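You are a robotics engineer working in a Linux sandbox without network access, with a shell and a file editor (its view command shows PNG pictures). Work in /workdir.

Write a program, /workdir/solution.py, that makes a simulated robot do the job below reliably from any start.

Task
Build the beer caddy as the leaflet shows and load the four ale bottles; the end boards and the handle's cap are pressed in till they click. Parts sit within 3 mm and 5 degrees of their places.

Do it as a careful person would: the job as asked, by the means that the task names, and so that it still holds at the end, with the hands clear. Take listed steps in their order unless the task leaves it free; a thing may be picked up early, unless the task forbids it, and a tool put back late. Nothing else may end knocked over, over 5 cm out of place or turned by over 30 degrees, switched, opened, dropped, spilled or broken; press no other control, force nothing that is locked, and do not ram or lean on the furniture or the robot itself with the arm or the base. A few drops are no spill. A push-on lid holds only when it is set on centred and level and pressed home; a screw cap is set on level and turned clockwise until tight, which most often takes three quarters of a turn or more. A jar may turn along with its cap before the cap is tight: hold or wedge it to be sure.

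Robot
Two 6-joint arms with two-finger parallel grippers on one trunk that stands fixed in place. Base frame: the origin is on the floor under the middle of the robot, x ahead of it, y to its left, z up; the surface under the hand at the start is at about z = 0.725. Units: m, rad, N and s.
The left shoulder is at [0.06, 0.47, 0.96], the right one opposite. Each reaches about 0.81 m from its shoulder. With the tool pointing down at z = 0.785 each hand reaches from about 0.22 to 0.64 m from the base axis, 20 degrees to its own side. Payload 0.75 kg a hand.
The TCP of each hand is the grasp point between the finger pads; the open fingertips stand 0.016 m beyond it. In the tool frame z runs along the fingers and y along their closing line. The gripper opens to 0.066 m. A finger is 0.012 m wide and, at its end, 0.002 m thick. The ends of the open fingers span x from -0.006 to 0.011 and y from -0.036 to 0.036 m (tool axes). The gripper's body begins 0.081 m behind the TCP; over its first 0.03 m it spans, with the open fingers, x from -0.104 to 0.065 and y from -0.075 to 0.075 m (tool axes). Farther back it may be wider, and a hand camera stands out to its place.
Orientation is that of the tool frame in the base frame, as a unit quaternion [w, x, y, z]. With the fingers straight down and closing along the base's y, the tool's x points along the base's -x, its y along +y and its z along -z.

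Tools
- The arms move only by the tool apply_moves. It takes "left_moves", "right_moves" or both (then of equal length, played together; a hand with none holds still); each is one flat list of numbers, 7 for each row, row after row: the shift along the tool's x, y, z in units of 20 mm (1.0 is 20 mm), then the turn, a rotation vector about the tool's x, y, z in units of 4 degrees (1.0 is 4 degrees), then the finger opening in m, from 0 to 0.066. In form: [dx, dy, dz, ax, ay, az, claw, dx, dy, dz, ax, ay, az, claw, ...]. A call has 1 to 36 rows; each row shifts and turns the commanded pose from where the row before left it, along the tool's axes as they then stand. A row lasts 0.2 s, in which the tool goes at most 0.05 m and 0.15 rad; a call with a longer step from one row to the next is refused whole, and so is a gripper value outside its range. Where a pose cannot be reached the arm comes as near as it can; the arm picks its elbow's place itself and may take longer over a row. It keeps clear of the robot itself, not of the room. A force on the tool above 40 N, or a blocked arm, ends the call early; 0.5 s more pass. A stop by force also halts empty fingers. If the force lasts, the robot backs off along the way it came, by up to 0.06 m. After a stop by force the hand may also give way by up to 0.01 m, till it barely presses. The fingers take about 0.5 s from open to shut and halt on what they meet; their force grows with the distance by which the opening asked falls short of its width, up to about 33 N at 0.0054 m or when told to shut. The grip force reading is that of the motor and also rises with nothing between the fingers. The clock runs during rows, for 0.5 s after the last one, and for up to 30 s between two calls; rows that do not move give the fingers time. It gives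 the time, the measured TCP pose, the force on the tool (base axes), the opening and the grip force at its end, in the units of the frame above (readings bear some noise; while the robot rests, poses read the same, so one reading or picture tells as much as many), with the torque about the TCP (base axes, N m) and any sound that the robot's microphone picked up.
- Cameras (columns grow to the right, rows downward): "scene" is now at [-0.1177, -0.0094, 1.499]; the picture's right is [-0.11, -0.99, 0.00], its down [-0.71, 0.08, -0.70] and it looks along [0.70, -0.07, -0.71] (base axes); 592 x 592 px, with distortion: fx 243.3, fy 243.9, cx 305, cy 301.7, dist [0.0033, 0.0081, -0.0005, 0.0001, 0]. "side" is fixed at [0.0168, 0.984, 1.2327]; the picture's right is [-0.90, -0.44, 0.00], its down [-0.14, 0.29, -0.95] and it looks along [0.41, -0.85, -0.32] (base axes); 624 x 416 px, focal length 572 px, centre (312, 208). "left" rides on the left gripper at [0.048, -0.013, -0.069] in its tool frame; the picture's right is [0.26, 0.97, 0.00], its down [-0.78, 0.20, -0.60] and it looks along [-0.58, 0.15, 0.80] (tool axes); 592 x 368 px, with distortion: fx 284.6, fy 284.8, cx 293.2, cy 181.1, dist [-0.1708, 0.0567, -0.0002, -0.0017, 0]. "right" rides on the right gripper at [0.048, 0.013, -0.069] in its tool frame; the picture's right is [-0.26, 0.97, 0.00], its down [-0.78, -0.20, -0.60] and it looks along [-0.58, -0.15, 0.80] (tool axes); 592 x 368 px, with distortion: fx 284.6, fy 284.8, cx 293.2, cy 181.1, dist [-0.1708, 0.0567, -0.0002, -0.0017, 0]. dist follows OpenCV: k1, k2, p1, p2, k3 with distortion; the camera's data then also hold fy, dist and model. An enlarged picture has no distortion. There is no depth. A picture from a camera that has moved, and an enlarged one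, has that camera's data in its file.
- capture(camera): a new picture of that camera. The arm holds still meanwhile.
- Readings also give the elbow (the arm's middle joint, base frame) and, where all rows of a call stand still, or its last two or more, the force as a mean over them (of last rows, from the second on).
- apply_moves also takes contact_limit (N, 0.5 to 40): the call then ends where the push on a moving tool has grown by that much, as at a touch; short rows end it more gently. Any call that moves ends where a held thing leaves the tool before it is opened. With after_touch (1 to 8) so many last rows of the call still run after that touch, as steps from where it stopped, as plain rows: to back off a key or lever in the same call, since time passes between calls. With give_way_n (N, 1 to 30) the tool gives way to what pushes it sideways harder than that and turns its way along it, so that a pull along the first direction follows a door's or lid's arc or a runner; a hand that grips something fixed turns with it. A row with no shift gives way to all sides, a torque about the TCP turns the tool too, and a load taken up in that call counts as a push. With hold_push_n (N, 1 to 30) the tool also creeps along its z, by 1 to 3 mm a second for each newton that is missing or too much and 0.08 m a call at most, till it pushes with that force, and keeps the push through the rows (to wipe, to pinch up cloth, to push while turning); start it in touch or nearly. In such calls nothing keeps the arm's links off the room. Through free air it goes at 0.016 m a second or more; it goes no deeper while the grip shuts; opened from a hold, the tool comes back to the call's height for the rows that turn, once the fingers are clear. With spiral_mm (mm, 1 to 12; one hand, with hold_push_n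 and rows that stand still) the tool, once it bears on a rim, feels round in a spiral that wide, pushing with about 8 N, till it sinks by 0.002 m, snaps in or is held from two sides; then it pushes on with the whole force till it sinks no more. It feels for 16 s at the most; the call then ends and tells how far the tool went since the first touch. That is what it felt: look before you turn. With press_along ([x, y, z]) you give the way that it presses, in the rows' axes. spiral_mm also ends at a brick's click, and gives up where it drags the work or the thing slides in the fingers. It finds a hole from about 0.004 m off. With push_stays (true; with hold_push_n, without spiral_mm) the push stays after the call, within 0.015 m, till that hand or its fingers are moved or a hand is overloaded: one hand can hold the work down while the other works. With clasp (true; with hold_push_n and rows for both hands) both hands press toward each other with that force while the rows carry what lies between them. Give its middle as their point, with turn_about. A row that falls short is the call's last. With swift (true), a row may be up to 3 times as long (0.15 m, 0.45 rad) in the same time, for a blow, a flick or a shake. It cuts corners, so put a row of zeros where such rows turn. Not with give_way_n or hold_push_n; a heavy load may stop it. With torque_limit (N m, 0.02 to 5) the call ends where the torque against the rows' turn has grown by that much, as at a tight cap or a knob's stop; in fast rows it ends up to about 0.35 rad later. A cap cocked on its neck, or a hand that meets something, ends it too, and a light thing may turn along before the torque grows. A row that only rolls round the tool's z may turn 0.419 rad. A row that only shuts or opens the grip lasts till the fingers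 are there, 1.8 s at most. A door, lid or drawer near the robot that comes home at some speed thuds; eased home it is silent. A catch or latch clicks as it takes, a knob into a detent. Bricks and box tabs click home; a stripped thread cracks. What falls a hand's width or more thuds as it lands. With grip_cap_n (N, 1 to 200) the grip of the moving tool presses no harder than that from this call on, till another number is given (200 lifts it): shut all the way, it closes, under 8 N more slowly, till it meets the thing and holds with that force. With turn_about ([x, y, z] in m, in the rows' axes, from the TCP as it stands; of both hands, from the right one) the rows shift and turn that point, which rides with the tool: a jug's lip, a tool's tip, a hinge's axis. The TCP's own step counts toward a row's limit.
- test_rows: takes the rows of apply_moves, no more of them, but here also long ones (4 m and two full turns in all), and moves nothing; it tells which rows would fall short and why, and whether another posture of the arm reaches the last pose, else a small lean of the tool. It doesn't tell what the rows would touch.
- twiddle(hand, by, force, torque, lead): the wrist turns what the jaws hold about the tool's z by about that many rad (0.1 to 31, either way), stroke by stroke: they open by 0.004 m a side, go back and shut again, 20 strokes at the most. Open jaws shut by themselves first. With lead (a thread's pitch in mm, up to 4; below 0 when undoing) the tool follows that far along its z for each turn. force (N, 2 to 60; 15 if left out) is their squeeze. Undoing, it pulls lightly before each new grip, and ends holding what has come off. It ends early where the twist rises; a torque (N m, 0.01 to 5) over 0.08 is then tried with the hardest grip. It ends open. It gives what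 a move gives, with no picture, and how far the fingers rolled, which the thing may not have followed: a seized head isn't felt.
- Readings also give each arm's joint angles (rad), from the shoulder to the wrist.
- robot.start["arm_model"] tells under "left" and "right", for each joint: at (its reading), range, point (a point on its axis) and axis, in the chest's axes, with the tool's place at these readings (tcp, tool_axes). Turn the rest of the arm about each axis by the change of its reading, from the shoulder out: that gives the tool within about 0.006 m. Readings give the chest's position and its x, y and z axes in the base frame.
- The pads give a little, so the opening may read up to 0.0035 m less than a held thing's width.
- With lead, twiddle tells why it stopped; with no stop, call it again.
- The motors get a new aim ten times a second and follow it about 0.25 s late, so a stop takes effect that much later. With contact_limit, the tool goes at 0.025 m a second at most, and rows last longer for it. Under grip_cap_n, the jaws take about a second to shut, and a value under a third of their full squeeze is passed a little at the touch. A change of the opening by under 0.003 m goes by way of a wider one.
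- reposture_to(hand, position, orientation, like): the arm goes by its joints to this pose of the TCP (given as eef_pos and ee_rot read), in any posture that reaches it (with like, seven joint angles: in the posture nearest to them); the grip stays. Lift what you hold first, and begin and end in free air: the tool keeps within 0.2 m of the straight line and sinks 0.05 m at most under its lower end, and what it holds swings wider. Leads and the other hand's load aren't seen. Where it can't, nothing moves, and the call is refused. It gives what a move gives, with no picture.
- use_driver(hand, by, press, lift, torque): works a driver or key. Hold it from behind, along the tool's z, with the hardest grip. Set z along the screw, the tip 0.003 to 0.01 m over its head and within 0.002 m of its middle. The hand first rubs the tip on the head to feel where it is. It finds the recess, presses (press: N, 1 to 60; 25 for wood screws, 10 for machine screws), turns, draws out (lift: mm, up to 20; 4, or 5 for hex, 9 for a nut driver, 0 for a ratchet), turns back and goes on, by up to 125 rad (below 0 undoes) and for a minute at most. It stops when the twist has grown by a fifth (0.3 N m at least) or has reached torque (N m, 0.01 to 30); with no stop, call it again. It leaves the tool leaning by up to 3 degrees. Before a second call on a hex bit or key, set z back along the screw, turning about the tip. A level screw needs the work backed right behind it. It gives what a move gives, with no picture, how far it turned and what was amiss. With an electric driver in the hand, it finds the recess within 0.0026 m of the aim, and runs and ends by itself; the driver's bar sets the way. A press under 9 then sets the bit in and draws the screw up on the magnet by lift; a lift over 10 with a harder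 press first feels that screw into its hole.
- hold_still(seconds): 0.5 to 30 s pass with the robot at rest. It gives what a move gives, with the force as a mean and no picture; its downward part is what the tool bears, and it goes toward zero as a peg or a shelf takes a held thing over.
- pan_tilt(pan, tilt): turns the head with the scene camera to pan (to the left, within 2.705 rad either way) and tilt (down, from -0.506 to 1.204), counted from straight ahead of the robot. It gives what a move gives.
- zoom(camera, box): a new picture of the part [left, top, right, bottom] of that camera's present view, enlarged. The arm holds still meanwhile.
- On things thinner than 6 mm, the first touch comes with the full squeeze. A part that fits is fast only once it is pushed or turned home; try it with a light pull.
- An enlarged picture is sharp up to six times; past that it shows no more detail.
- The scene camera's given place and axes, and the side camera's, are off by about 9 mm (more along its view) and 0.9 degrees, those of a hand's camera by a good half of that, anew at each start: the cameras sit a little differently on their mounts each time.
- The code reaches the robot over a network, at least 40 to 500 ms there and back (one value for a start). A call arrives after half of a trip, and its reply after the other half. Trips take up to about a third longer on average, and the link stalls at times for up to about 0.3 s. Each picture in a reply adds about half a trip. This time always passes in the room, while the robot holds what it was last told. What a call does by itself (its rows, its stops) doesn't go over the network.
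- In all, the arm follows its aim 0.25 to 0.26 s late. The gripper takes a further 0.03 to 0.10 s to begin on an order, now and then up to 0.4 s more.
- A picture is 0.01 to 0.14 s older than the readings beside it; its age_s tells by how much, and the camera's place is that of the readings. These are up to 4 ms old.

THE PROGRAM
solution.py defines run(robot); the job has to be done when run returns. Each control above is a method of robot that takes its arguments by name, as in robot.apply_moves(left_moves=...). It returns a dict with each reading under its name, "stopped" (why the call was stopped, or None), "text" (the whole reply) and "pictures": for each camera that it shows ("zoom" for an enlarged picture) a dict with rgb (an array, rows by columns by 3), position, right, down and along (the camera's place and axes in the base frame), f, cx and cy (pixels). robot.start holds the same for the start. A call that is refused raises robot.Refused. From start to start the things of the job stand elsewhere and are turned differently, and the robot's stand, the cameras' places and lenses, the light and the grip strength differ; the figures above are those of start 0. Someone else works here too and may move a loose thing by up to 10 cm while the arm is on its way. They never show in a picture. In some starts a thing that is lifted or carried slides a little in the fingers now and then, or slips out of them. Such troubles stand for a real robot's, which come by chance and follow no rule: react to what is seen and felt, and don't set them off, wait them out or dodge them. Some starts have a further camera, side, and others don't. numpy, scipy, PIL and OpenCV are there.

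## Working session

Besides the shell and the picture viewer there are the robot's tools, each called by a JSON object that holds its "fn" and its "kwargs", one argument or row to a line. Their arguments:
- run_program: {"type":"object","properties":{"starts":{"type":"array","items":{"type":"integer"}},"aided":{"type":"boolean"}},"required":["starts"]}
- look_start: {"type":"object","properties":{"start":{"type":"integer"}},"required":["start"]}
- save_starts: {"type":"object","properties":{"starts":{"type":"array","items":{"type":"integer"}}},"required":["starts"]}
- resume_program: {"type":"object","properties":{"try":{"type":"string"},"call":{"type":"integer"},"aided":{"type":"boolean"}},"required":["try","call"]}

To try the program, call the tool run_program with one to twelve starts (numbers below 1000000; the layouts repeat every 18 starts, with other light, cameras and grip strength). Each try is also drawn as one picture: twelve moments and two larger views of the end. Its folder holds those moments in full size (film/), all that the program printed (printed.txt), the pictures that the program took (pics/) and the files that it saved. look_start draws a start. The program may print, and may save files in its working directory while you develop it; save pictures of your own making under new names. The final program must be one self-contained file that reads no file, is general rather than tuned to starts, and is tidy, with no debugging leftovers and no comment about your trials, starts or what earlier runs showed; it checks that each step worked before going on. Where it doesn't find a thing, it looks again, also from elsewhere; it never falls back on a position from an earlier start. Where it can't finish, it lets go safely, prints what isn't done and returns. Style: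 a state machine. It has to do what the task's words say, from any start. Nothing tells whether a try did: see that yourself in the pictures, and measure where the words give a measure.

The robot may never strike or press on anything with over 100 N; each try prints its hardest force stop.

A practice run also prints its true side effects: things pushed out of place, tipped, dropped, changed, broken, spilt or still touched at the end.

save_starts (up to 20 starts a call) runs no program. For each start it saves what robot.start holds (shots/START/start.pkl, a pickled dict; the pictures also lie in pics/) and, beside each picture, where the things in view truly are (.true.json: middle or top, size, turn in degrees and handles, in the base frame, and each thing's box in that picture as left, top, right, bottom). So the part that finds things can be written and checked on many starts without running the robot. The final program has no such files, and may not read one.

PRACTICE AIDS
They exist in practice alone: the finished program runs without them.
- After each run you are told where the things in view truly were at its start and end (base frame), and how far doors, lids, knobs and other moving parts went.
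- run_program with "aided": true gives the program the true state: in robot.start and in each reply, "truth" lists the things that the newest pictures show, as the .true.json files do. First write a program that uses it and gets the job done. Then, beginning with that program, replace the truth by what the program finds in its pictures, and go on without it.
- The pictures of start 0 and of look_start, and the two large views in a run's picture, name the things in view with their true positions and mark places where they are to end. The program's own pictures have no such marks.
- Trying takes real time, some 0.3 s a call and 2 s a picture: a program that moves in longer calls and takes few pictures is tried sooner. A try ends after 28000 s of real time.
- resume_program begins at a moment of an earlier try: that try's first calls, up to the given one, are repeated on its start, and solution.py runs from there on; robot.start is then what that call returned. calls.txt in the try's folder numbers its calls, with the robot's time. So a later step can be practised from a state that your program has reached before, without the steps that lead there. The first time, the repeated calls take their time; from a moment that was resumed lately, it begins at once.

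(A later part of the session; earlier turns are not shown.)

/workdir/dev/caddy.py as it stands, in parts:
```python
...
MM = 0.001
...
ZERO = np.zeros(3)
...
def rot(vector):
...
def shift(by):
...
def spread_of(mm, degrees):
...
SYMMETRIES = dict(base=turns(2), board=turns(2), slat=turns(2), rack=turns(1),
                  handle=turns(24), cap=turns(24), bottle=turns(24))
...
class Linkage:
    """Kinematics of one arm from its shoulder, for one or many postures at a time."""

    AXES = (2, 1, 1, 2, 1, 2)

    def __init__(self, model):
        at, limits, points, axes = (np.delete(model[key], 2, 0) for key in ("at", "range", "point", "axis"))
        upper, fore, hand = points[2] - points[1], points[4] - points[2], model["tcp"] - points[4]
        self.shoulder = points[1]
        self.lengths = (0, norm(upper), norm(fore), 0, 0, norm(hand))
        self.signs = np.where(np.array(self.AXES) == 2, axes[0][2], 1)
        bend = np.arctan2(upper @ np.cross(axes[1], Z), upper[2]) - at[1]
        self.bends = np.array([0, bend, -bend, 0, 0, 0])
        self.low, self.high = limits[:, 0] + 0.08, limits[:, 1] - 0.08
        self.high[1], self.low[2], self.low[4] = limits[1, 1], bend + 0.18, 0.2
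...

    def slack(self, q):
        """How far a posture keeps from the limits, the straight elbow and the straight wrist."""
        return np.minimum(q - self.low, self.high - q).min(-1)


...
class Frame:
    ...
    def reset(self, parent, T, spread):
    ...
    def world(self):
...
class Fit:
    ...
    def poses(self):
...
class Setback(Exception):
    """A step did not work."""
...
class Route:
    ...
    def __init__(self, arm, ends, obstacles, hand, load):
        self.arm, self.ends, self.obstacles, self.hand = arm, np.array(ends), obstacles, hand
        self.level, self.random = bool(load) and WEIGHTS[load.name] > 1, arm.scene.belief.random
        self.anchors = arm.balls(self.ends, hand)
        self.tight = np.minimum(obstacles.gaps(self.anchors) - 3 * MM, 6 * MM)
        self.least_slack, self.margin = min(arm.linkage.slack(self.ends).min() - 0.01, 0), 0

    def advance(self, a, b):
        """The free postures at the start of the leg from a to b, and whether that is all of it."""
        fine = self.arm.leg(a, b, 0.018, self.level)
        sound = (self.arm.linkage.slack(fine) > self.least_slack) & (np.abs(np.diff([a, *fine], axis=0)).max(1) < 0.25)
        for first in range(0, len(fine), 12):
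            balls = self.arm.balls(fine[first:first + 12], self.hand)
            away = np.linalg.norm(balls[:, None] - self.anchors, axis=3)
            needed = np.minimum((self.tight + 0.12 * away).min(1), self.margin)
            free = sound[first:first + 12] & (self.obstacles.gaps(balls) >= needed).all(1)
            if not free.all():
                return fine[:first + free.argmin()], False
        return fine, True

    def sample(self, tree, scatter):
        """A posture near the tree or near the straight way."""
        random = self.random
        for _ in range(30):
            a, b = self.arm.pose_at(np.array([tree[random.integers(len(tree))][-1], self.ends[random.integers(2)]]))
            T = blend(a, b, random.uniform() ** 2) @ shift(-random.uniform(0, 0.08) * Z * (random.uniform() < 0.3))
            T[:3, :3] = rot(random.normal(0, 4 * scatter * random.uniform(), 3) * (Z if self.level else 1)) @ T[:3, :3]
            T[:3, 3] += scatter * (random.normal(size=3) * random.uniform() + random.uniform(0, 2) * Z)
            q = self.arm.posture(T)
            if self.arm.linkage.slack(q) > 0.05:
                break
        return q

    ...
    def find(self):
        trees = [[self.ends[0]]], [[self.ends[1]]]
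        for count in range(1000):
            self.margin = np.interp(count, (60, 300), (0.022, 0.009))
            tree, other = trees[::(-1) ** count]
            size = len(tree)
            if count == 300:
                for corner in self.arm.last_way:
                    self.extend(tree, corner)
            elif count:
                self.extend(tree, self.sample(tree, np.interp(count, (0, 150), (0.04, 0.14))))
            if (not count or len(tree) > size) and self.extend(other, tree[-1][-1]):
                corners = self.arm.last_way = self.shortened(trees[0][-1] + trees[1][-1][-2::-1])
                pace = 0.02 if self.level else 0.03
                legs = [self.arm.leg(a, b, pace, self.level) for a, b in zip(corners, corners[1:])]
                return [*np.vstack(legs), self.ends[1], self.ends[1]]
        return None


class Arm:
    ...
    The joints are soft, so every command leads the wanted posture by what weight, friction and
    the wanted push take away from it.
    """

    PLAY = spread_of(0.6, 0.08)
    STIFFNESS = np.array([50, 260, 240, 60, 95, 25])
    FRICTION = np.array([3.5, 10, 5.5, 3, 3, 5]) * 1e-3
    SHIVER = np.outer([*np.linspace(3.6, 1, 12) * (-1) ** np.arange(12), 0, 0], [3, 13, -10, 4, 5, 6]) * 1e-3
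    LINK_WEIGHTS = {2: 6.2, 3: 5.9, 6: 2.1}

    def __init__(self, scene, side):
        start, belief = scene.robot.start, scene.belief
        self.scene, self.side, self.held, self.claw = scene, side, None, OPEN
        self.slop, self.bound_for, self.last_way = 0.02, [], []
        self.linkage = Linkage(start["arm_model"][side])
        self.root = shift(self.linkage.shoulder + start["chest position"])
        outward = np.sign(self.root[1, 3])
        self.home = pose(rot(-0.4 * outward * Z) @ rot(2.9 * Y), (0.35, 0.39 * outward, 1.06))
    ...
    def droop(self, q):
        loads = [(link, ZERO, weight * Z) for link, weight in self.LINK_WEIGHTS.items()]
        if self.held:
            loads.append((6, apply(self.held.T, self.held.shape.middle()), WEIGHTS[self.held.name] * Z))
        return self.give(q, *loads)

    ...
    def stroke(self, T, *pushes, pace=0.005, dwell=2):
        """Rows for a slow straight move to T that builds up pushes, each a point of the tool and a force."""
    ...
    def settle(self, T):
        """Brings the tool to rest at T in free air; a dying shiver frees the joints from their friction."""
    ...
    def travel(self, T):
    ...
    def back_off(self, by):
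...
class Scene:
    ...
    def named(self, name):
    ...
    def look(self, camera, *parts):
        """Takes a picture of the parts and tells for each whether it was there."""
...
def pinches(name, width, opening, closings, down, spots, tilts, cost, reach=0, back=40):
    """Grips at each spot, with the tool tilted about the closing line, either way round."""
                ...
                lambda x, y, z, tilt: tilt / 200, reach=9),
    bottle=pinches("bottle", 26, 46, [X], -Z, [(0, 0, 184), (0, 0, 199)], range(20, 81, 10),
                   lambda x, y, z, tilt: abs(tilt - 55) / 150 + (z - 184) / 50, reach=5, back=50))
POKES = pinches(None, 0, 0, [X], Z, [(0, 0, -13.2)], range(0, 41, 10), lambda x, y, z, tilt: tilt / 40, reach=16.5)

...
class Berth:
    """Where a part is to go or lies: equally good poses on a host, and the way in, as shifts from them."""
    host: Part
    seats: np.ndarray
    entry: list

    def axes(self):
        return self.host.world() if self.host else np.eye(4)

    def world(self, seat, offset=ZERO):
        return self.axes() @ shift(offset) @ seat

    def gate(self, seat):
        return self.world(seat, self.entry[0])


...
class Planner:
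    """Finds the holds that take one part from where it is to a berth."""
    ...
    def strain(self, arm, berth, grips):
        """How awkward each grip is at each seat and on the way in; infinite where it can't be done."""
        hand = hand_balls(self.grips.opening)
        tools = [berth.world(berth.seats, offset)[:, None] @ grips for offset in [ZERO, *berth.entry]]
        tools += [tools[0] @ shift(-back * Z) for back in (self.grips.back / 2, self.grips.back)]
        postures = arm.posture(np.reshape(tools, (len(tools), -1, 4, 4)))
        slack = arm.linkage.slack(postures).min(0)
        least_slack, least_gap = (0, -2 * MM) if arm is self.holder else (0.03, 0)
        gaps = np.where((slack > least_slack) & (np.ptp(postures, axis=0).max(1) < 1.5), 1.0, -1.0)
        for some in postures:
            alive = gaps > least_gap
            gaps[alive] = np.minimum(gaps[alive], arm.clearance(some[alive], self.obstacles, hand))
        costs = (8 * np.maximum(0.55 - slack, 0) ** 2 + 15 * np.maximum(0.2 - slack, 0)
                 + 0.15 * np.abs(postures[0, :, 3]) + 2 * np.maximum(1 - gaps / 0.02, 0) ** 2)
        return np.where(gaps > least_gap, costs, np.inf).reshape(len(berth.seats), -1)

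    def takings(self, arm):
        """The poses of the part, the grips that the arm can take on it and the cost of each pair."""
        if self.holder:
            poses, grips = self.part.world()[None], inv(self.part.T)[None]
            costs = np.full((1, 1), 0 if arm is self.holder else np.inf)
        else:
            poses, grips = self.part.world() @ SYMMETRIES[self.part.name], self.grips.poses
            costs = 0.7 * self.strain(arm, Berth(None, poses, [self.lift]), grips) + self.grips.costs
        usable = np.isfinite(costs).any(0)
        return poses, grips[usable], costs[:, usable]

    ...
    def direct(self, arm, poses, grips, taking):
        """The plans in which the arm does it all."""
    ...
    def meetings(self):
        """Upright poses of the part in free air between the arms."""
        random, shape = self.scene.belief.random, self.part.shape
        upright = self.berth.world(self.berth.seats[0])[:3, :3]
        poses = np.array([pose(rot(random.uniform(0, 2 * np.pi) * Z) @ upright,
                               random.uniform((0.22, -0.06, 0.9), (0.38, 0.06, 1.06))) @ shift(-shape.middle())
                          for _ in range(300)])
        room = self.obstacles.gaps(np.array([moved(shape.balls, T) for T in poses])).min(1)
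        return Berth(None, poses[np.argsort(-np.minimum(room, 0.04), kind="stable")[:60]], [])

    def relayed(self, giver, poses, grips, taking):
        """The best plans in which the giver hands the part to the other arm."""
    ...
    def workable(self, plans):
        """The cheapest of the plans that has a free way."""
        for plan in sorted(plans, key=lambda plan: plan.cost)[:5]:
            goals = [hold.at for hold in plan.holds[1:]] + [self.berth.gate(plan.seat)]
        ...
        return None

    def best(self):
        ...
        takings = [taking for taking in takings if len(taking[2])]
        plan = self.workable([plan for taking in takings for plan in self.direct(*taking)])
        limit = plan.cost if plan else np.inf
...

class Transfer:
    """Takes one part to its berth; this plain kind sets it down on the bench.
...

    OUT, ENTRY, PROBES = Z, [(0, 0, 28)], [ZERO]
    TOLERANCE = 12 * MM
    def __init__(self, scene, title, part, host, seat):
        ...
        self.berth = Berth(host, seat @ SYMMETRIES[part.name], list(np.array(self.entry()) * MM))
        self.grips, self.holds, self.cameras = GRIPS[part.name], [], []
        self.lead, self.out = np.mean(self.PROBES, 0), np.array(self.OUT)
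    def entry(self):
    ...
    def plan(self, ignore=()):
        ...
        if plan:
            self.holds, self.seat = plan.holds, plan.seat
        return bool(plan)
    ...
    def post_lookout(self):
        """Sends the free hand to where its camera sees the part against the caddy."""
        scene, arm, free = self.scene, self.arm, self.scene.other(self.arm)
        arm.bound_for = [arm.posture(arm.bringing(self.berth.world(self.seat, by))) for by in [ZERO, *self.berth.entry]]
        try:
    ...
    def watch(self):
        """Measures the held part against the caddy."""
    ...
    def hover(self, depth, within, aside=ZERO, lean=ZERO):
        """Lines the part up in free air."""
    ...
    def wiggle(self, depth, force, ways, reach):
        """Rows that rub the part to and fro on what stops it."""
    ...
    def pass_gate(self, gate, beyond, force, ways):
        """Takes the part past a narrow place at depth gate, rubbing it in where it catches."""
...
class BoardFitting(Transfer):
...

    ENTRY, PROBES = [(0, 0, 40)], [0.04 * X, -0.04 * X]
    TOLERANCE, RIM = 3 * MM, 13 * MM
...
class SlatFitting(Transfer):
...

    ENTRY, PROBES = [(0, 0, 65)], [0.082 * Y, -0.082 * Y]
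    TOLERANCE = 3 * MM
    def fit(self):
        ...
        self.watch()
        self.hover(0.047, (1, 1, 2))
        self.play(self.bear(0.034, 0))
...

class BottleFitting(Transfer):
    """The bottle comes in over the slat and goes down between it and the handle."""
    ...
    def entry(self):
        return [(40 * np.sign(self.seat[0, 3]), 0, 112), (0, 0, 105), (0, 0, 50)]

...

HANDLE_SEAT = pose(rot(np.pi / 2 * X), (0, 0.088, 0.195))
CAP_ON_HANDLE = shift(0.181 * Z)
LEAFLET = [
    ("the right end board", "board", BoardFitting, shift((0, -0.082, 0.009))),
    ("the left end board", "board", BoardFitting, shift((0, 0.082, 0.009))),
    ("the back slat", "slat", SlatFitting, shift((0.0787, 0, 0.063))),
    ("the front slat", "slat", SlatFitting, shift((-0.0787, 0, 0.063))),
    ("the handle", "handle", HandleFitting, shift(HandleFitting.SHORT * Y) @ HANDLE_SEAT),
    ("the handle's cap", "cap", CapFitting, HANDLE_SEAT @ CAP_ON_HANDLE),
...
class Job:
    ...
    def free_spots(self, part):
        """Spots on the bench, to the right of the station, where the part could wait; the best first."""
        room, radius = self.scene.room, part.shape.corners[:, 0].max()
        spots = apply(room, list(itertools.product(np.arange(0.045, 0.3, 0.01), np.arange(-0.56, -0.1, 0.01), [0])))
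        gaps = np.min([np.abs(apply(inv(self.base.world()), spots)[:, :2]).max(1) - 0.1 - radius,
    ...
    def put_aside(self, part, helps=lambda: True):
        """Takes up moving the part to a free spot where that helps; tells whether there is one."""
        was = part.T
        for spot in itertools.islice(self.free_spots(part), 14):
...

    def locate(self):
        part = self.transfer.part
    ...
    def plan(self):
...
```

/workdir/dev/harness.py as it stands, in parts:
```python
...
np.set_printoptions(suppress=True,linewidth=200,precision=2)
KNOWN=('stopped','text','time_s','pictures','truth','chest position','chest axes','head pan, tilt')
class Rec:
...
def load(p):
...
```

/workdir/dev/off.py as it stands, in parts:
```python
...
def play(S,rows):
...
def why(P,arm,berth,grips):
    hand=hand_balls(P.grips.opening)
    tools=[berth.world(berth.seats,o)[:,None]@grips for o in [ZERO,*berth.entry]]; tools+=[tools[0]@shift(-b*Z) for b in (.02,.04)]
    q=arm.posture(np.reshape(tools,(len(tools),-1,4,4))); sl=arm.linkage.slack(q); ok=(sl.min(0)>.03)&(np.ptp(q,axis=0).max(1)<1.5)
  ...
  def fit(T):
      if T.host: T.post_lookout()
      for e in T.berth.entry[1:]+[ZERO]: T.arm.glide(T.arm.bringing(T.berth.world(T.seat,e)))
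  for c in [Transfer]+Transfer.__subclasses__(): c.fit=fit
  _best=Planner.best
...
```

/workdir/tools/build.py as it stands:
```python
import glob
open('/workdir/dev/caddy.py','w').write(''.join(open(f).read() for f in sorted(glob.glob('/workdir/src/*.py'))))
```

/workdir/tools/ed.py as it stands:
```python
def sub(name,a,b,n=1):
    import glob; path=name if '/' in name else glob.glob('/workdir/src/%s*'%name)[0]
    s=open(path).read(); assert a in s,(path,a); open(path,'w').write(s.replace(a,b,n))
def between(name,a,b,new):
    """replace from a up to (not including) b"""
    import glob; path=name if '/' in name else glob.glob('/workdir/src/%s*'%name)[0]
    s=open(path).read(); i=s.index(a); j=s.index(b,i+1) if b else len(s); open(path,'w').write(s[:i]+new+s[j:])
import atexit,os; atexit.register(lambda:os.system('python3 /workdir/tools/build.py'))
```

```bash
cd /workdir/tools; python3 - <<'EOF'
from ed import *
between('d','    def slack(',None,'''    def slack(self, q, weight=0):
        """How far a posture keeps from the joints' limits and from the most that the shoulder can lift."""
        upper, fore = q[..., 1] + self.bends[1], q[..., 1] + q[..., 2]
        hand = np.cos(q[..., 4]) * np.sin(fore) + np.sin(q[..., 4]) * np.cos(q[..., 3]) * np.cos(fore)
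        reaches = np.cumsum(np.stack([np.sin(upper), np.sin(fore), hand], -1) * np.take(self.lengths, (1, 2, 5)), -1)
        torque = reaches @ [*self.WEIGHTS.values()] + weight * reaches[..., 2]
        return np.minimum(np.minimum(q - self.low, self.high - q).min(-1), (self.STRENGTH - torque) / 3)


''')
sub('d','''    AXES = (2, 1, 1, 2, 1, 2)
''','''    AXES = (2, 1, 1, 2, 1, 2)
    WEIGHTS = {2: 6.2, 3: 5.9, 6: 2.1}
    STRENGTH = 9.55
''')
sub('f','''    LINK_WEIGHTS = {2: 6.2, 3: 5.9, 6: 2.1}
''','')
sub('f','self.LINK_WEIGHTS','Linkage.WEIGHTS')
sub('f','''        self.level, self.random = bool(load) and WEIGHTS[load.name] > 1, arm.scene.belief.random
''','''        self.weight, self.random = WEIGHTS[load.name] if load else 0, arm.scene.belief.random
        self.level = self.weight > 1
''')
sub('f','arm.linkage.slack(self.ends)','arm.linkage.slack(self.ends, self.weight)')
sub('f','''        sound = (self.arm.linkage.slack(fine) > self.least_slack) & (np.abs(np.diff([a, *fine], axis=0)).max(1) < 0.25)
''','''        sound = ((self.arm.linkage.slack(fine, self.weight) > self.least_slack)
                 & (np.abs(np.diff([a, *fine], axis=0)).max(1) < 0.25))
''')
sub('f','self.arm.linkage.slack(q) > 0.05','self.arm.linkage.slack(q, self.weight) > 0.03')
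sub('f','pace = 0.02 if self.level else 0.03','pace = np.interp(self.weight, (0, 2, 5), (0.03, 0.02, 0.012))')
sub('i','the way in, as shifts from them."""','the hand\'s way in, as shifts from them."""')
sub('i','''for offset in [ZERO, *berth.entry]]
        tools += [tools[0] @''','''for offset in berth.entry]
        weights = [[WEIGHTS[self.part.name]]] * len(tools) + [[0], [0]]
        tools += [tools[-1] @''')
sub('i','arm.linkage.slack(postures).min(0)','arm.linkage.slack(postures, np.array(weights)).min(0)')
sub('i','Berth(None, poses, [self.lift])','Berth(None, poses, [self.lift, ZERO])')
sub('i','[:60]], [])','[:60]], [ZERO])')
sub('i','''[(0, 0, 184), (0, 0, 199)], range(20, 81, 10),
                   lambda x, y, z, tilt: abs(tilt - 55) / 150 + (z - 184) / 50''','''[(0, 0, 160), (0, 0, 184), (0, 0, 199)], range(20, 81, 10),
                   lambda x, y, z, tilt: abs(tilt - 55) / 100 + abs(z - 184) / 50''')
sub('i','''        for plan in sorted(plans, key=lambda plan: plan.cost)[:5]:''','''        for plan in sorted(plans, key=lambda plan: plan.cost)[:4]:''')
between('i','        plan = self.workable([plan for taking in takings',None,'''        directs = [plan for taking in takings for plan in self.direct(*taking)]
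        easy = self.workable([plan for plan in directs if plan.cost < 2 * self.HANDOVER_COST])
        if easy:
            return easy
        relays = [plan for taking in takings for plan in self.relayed(*taking)]
        groups = sorted((directs, relays), key=lambda plans: min((plan.cost for plan in plans), default=0))
        return self.workable(groups[0]) or self.workable(groups[1])


''')
sub('j','OUT, ENTRY, PROBES = Z, [(0, 0, 28)], [ZERO]','OUT, ENTRY, PROBES = Z, [28 * Z, ZERO], [ZERO]')
sub('j','for by in [ZERO, *self.berth.entry]]','for by in self.berth.entry]')
sub('j','[(0, 0, 40)], [0.04','[40 * Z, ZERO], [0.04')
sub('j','[(0, 0, 65)], [0.082','[65 * Z, ZERO], [0.082')
sub('j','(0, 0, 105), (0, 0, 50)]','105 * Z, 50 * Z, ZERO]')
between('j','        self.hover(0.047','class BottleFitting','''        self.hover(0.045, (1.2, 1.5, 3))
        self.pass_gate(0.0387, 0.006, 1.5, [X, Y])
        self.pass_gate(0.0183, 0.005, 1.5, [Y, X, Y])
        self.pass_gate(0.004, 0.005, 2, [Y, X])


class Prop:
    """The left hand's shut fingertips behind the handle's head."""

    def __init__(self, scene, handle):
        self.arm, self.base = scene.left, handle.parent
        berth = Berth(self.base, HANDLE_SEAT @ SYMMETRIES["handle"], [0.04 * Y, ZERO])
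        costs = Planner(scene, handle, berth, grips=POKES).strain(self.arm, berth, POKES.poses) + POKES.costs
        if np.isinf(costs.min()):
            raise Setback("the left hand can't get behind the handle")
        seat, poke = np.unravel_index(costs.argmin(), costs.shape)
        self.touch = berth.seats[seat] @ POKES.poses[poke]
        proud = handle.T[1, 3] - HANDLE_SEAT[1, 3]
        self.arm.claw = POKES.opening
        self.arm.travel(self.pose(proud + 0.03))
        self.arm.settle(self.pose(proud + 0.012))

    def pose(self, proud):
        return self.base.world() @ shift(proud * Y) @ self.touch

    def bear(self, force):
        """Rows that hold the head at the board against this force."""
        return self.arm.stroke(self.pose(0.5 * MM), (ZERO, -force * self.base.world()[:3, 1]), pace=0.003)


class HandleFitting(Transfer):
    """The rod is threaded through both holes; the last stretch is pushed with the fingertips."""

    OUT, ENTRY, PROBES = Y, [220 * Y, 100 * Y, 11 * Y], [0.18 * Z]
    TOLERANCE = 3 * MM

    def fit(self):
        self.post_lookout()
        self.watch()
        self.hover(0.2, (1, 3, 1))
        self.pass_gate(0.1806, 0.005, 1.5, round_about(Y))
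        for depth in (0.13, 0.08, 0.036):
            self.play(self.bear(depth, 0))
            self.watch()
        self.pass_gate(0.0295, 0.007, 1, round_about(Y))
        self.pass_gate(0.0166, 0.005, 1.5, round_about(Y))

    def release(self):
        arm = super().release()
        self.scene.look(arm.camera, self.host, self.part)
        prop = Prop(self.scene, self.part)
        self.scene.play({arm: prop.bear(0.5)})
        self.part.reset(self.host, self.seat, spread_of((0.5, 0.5, 2), 0.2))
        arm.back_off(POKES.back)
        return arm


class CapFitting(Transfer):
    """The right hand presses the cap on while the left one backs the handle's head."""

    OUT, ENTRY = -Y, [-40 * Y, ZERO]
    TOLERANCE, TIP = 4 * MM, 12.5 * MM
    prop = None

    def fit(self):
        scene, clicks = self.scene, self.scene.clicks
        self.post_lookout()
        self.watch()
        self.hover(self.TIP + 7 * MM, (0.7, 3, 0.7))
        self.cameras = [self.arm.camera, scene.head]
        self.prop = Prop(scene, scene.named("handle")[0])
        self.press(self.bear(self.TIP - MM, 2), 2)
        for attempt in range(7):
            self.watch()
            if self.depth() < self.TIP - 3 * MM:
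                return self.press_home(clicks)
            ways = round_about(Y) @ rot(0.6 * attempt * Y)
            self.press(self.wiggle(self.TIP - MM, 3, ways, (0.6 + 0.3 * attempt) * MM), 3)
        raise Setback("the cap doesn't go onto the handle")

    def press(self, rows, force):
        self.scene.play({self.arm: rows, self.prop.arm: self.prop.bear(force)})

    def press_home(self, clicks):
        for force in (5, 9, 14, 20):
            if self.scene.clicks == clicks:
                self.press(self.bear(0, force, dwell=3), force)
        if self.scene.clicks == clicks:
            raise Setback("the cap didn't click")
        self.press(self.bear(0, 0), 0.5)

    def release(self):
        arm = super().release()
        self.scene.play({self.prop.arm: self.prop.bear(0.5)})
        self.prop.arm.back_off(POKES.back)
        return arm


def round_about(axis):
    return np.array([rot(k * np.pi / 3 * axis) @ X for k in range(3)])


''')
sub('k','''HANDLE_SEAT = pose(rot(np.pi / 2 * X), (0, 0.088, 0.195))
CAP_ON_HANDLE = shift(0.181 * Z)
''','')
sub('j','''class Transfer:''','''HANDLE_SEAT = pose(rot(np.pi / 2 * X), (0, 0.088, 0.195))
CAP_ON_HANDLE = shift(0.181 * Z)


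class Transfer:''')
sub('k','shift(HandleFitting.SHORT * Y) @ HANDLE_SEAT','HANDLE_SEAT')
sub('i','POKES = pinches(None, 0, 0,','POKES = pinches(None, 0, 5,')
sub('/workdir/dev/off.py','T.berth.entry[1:]+[ZERO]','T.berth.entry[1:]')
sub('/workdir/dev/off.py','for o in [ZERO,*berth.entry]]; tools+=[tools[0]','for o in berth.entry]; tools+=[tools[-1]')
sub('/workdir/dev/harness.py',"'head pan, tilt')","'head pan, tilt','taken','stops so far')")
EOF
cd ../dev; unset V; (timeout 550 python3 off.py 16 4 9 > /tmp/o1.txt 2>&1 &  timeout 550 python3 off.py 14 15 11 0 > /tmp/o2.txt 2>&1; wait);  cat /tmp/o1.txt /tmp/o2.txt | cut -c1-190 | grep -vE '^  the.*(board|slat|handle)'  | awk '!/ route/{n=0} / route/{n++} n<2'
```

```text
== layout 16 [0.   0.15]
  aside bottle[ 0.6  -0.15] l[  0  -5 158] z[ 0.   1.  -0.2] > r[  0  -4 203] z[ 0.   0.3 -0.9] cost 13.4 cpu 4
  aside cap[ 0.49 -0.16] r[ 0 -3 20] z[ 0.  0. -1.] cost 5.7 cpu 1
  the base l[ 0  0 30] z[ 0.1 -0.1 -1. ] cost 1.3 cpu 1
  aside bottle[0.57 0.01] l[  0  -4 203] z[ 0.   0.9 -0.3] cost 8.7 cpu 2
Traceback (most recent call last):
  File "/workdir/dev/off.py", line 53, in <module>
    st=J.state; J.step(); T=J.transfer
                ~~~~~~^^
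  File "/workdir/dev/caddy.py", line 1909, in step
    self.state = getattr(self, self.state.name.lower())()
                 ~~~~~~~~~~~~~~~~~~~~~~~~~~~~~~~~~~~~~~^^
  File "/workdir/dev/caddy.py", line 2039, in release
    self.checker = self.transfer.release()
                   ~~~~~~~~~~~~~~~~~~~~~^^
  File "/workdir/dev/caddy.py", line 1852, in release
    self.scene.play({self.prop.arm: self.prop.bear(0.5)})
                     ^^^^^^^^^^^^^
AttributeError: 'NoneType' object has no attribute 'arm'
== layout 14 [ 0.05 -0.05]
  aside cap[ 0.4  -0.26] r[ 0 -4 19] z[ 0.   0.2 -1. ] cost 3.8 cpu 3
  the base r[-2 -2 30] z[ 0.2  0.3 -0.9] cost 3.8 cpu 1
Traceback (most recent call last):
  File "/workdir/dev/off.py", line 53, in <module>
    st=J.state; J.step(); T=J.transfer
                ~~~~~~^^
  File "/workdir/dev/caddy.py", line 1909, in step
    self.state = getattr(self, self.state.name.lower())()
                 ~~~~~~~~~~~~~~~~~~~~~~~~~~~~~~~~~~~~~~^^
  File "/workdir/dev/caddy.py", line 2039, in release
    self.checker = self.transfer.release()
                   ~~~~~~~~~~~~~~~~~~~~~^^
  File "/workdir/dev/caddy.py", line 1852, in release
    self.scene.play({self.prop.arm: self.prop.bear(0.5)})
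                     ^^^^^^^^^^^^^
AttributeError: 'NoneType' object has no attribute 'arm'
```

```bash
cd /workdir/tools; python3 - <<'EOF'
from ed import *
sub('/workdir/dev/off.py','''      if T.host: T.post_lookout()
''','''      if T.host: T.post_lookout()
      if T.part.name=='cap': T.prop=Prop(T.scene,T.scene.named('handle')[0])
''')
sub('k','np.arange(0.045, 0.3, 0.01)','np.arange(0.015 + radius, 0.295, 0.01)')
between('k','        was = part.T','    def locate','''        was, options = part.T, []
        for rank, spot in enumerate(itertools.islice(self.free_spots(part), 14)):
            part.T = spot
            useful = helps()
            part.T = was
            transfer = Transfer(self.scene, None, part, None, spot)
            if useful and transfer.plan():
                options.append((transfer.cost + 0.7 * rank, transfer))
                if transfer.cost < 4 or len(options) == 4:
                    break
        if options:
            self.transfer = min(options, key=lambda option: option[0])[1]
        return bool(options)

''')
sub('j','self.holds, self.seat = plan.holds, plan.seat','self.cost, self.holds, self.seat = plan.cost, plan.holds, plan.seat')
sub('j','self.grips, self.holds, self.cameras = GRIPS[part.name], [], []','self.grips, self.cost, self.holds, self.cameras = GRIPS[part.name], np.inf, [], []')
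EOF
cd ../dev; unset V; (timeout 550 python3 off.py 16 4 9 > /tmp/o1.txt 2>&1 &  timeout 550 python3 off.py 14 15 11 0 > /tmp/o2.txt 2>&1; wait);  cat /tmp/o1.txt /tmp/o2.txt | cut -c1-190 | grep -vE '^  the.*(board|slat|handle)'  | awk '!/ route/{n=0} / route/{n++} n<2'
```

```text
== layout 16 [0.   0.15]
    route None 3.4s right [ 1.56  0.79  1.19 -1.36  1.61 -1.14] [0.54 0.7  1.63 2.71 0.62 0.31] [0.26 0.03 0.97] [ 0.59 -0.1   0.91] [9. 9.]
  aside bottle[ 0.53 -0.16] l[  0  -5 158] z[ 0.   1.  -0.2] > r[  0  -4 203] z[ 0.   0.3 -0.9] cost 5.2 cpu 12
FIT: the left hand can't get behind the handle
  sim 205 cpu 12 0
== layout 4 [-0.1   0.15]
  aside bottle[ 0.49 -0.09] r[  0  -5 187] z[ 0.   0.5 -0.9] cost 0.8 cpu 2
FIT: the left hand can't get behind the handle
  sim 130 cpu 2 0
== layout 9 [-0.05  0.1 ]
  the base l[ 0  0 30] z[ 0.1  0.1 -1. ] cost 1.5 cpu 2
  aside bottle[ 0.44 -0.22] r[  0  -6 185] z[ 0.   0.8 -0.6] cost 0.4 cpu 1
  the back left bottle r[  0  -6 200] z[ 0.   0.8 -0.6] cost 6.2 cpu 1
  the back right bottle r[  0  -5 201] z[ 0.   0.6 -0.8] cost 2.2 cpu 1
  the front left bottle r[  0  -3 204] z[ 0.   0.9 -0.5] cost 1.5 cpu 1
  the front right bottle r[  0  -6 185] z[ 0.   0.8 -0.6] cost 1.2 cpu 1
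  sim 819 cpu 11 11
== layout 14 [ 0.05 -0.05]
FIT: the left hand can't get behind the handle
  sim 98 cpu 2 0
== layout 15 [0.  0.1]
  aside bottle[ 0.59 -0.14] r[  0  -5 186] z[ 0.   0.6 -0.8] cost 1.5 cpu 3
  aside bottle[ 0.52 -0.15] r[  0   1 190] z[ 0.   0.3 -0.9] cost 0.7 cpu 0
FIT: the left hand can't get behind the handle
  sim 185 cpu 4 0
== layout 11 [0.  0.1]
  aside bottle[ 0.35 -0.15] r[  0  -6 185] z[ 0.   0.8 -0.6] cost 0.4 cpu 2
  the base l[ 2 -2 30] z[-0.2  0.3 -0.9] cost 2.4 cpu 1
  aside bottle[ 0.49 -0.19] r[  0  -2 189] z[ 0.   0.8 -0.6] cost 0.4 cpu 1
PLAN: there is no way to move the bottle
  sim 603 cpu 11 7
== layout 0 [0. 0.]
  the base r[-2 -2 30] z[ 0.2  0.3 -0.9] cost 2.3 cpu 2
  the back left bottle r[  0  -6 200] z[ 0.   0.8 -0.6] cost 3.5 cpu 1
  the back right bottle r[  0   0 205] z[ 0.   0.5 -0.9] cost 1.7 cpu 1
  the front left bottle r[  0  -2 204] z[ 0.   0.8 -0.6] cost 1.0 cpu 1
  the front right bottle r[  0  -2 204] z[ 0.   0.8 -0.6] cost 1.0 cpu 1
  sim 849 cpu 11 11
```

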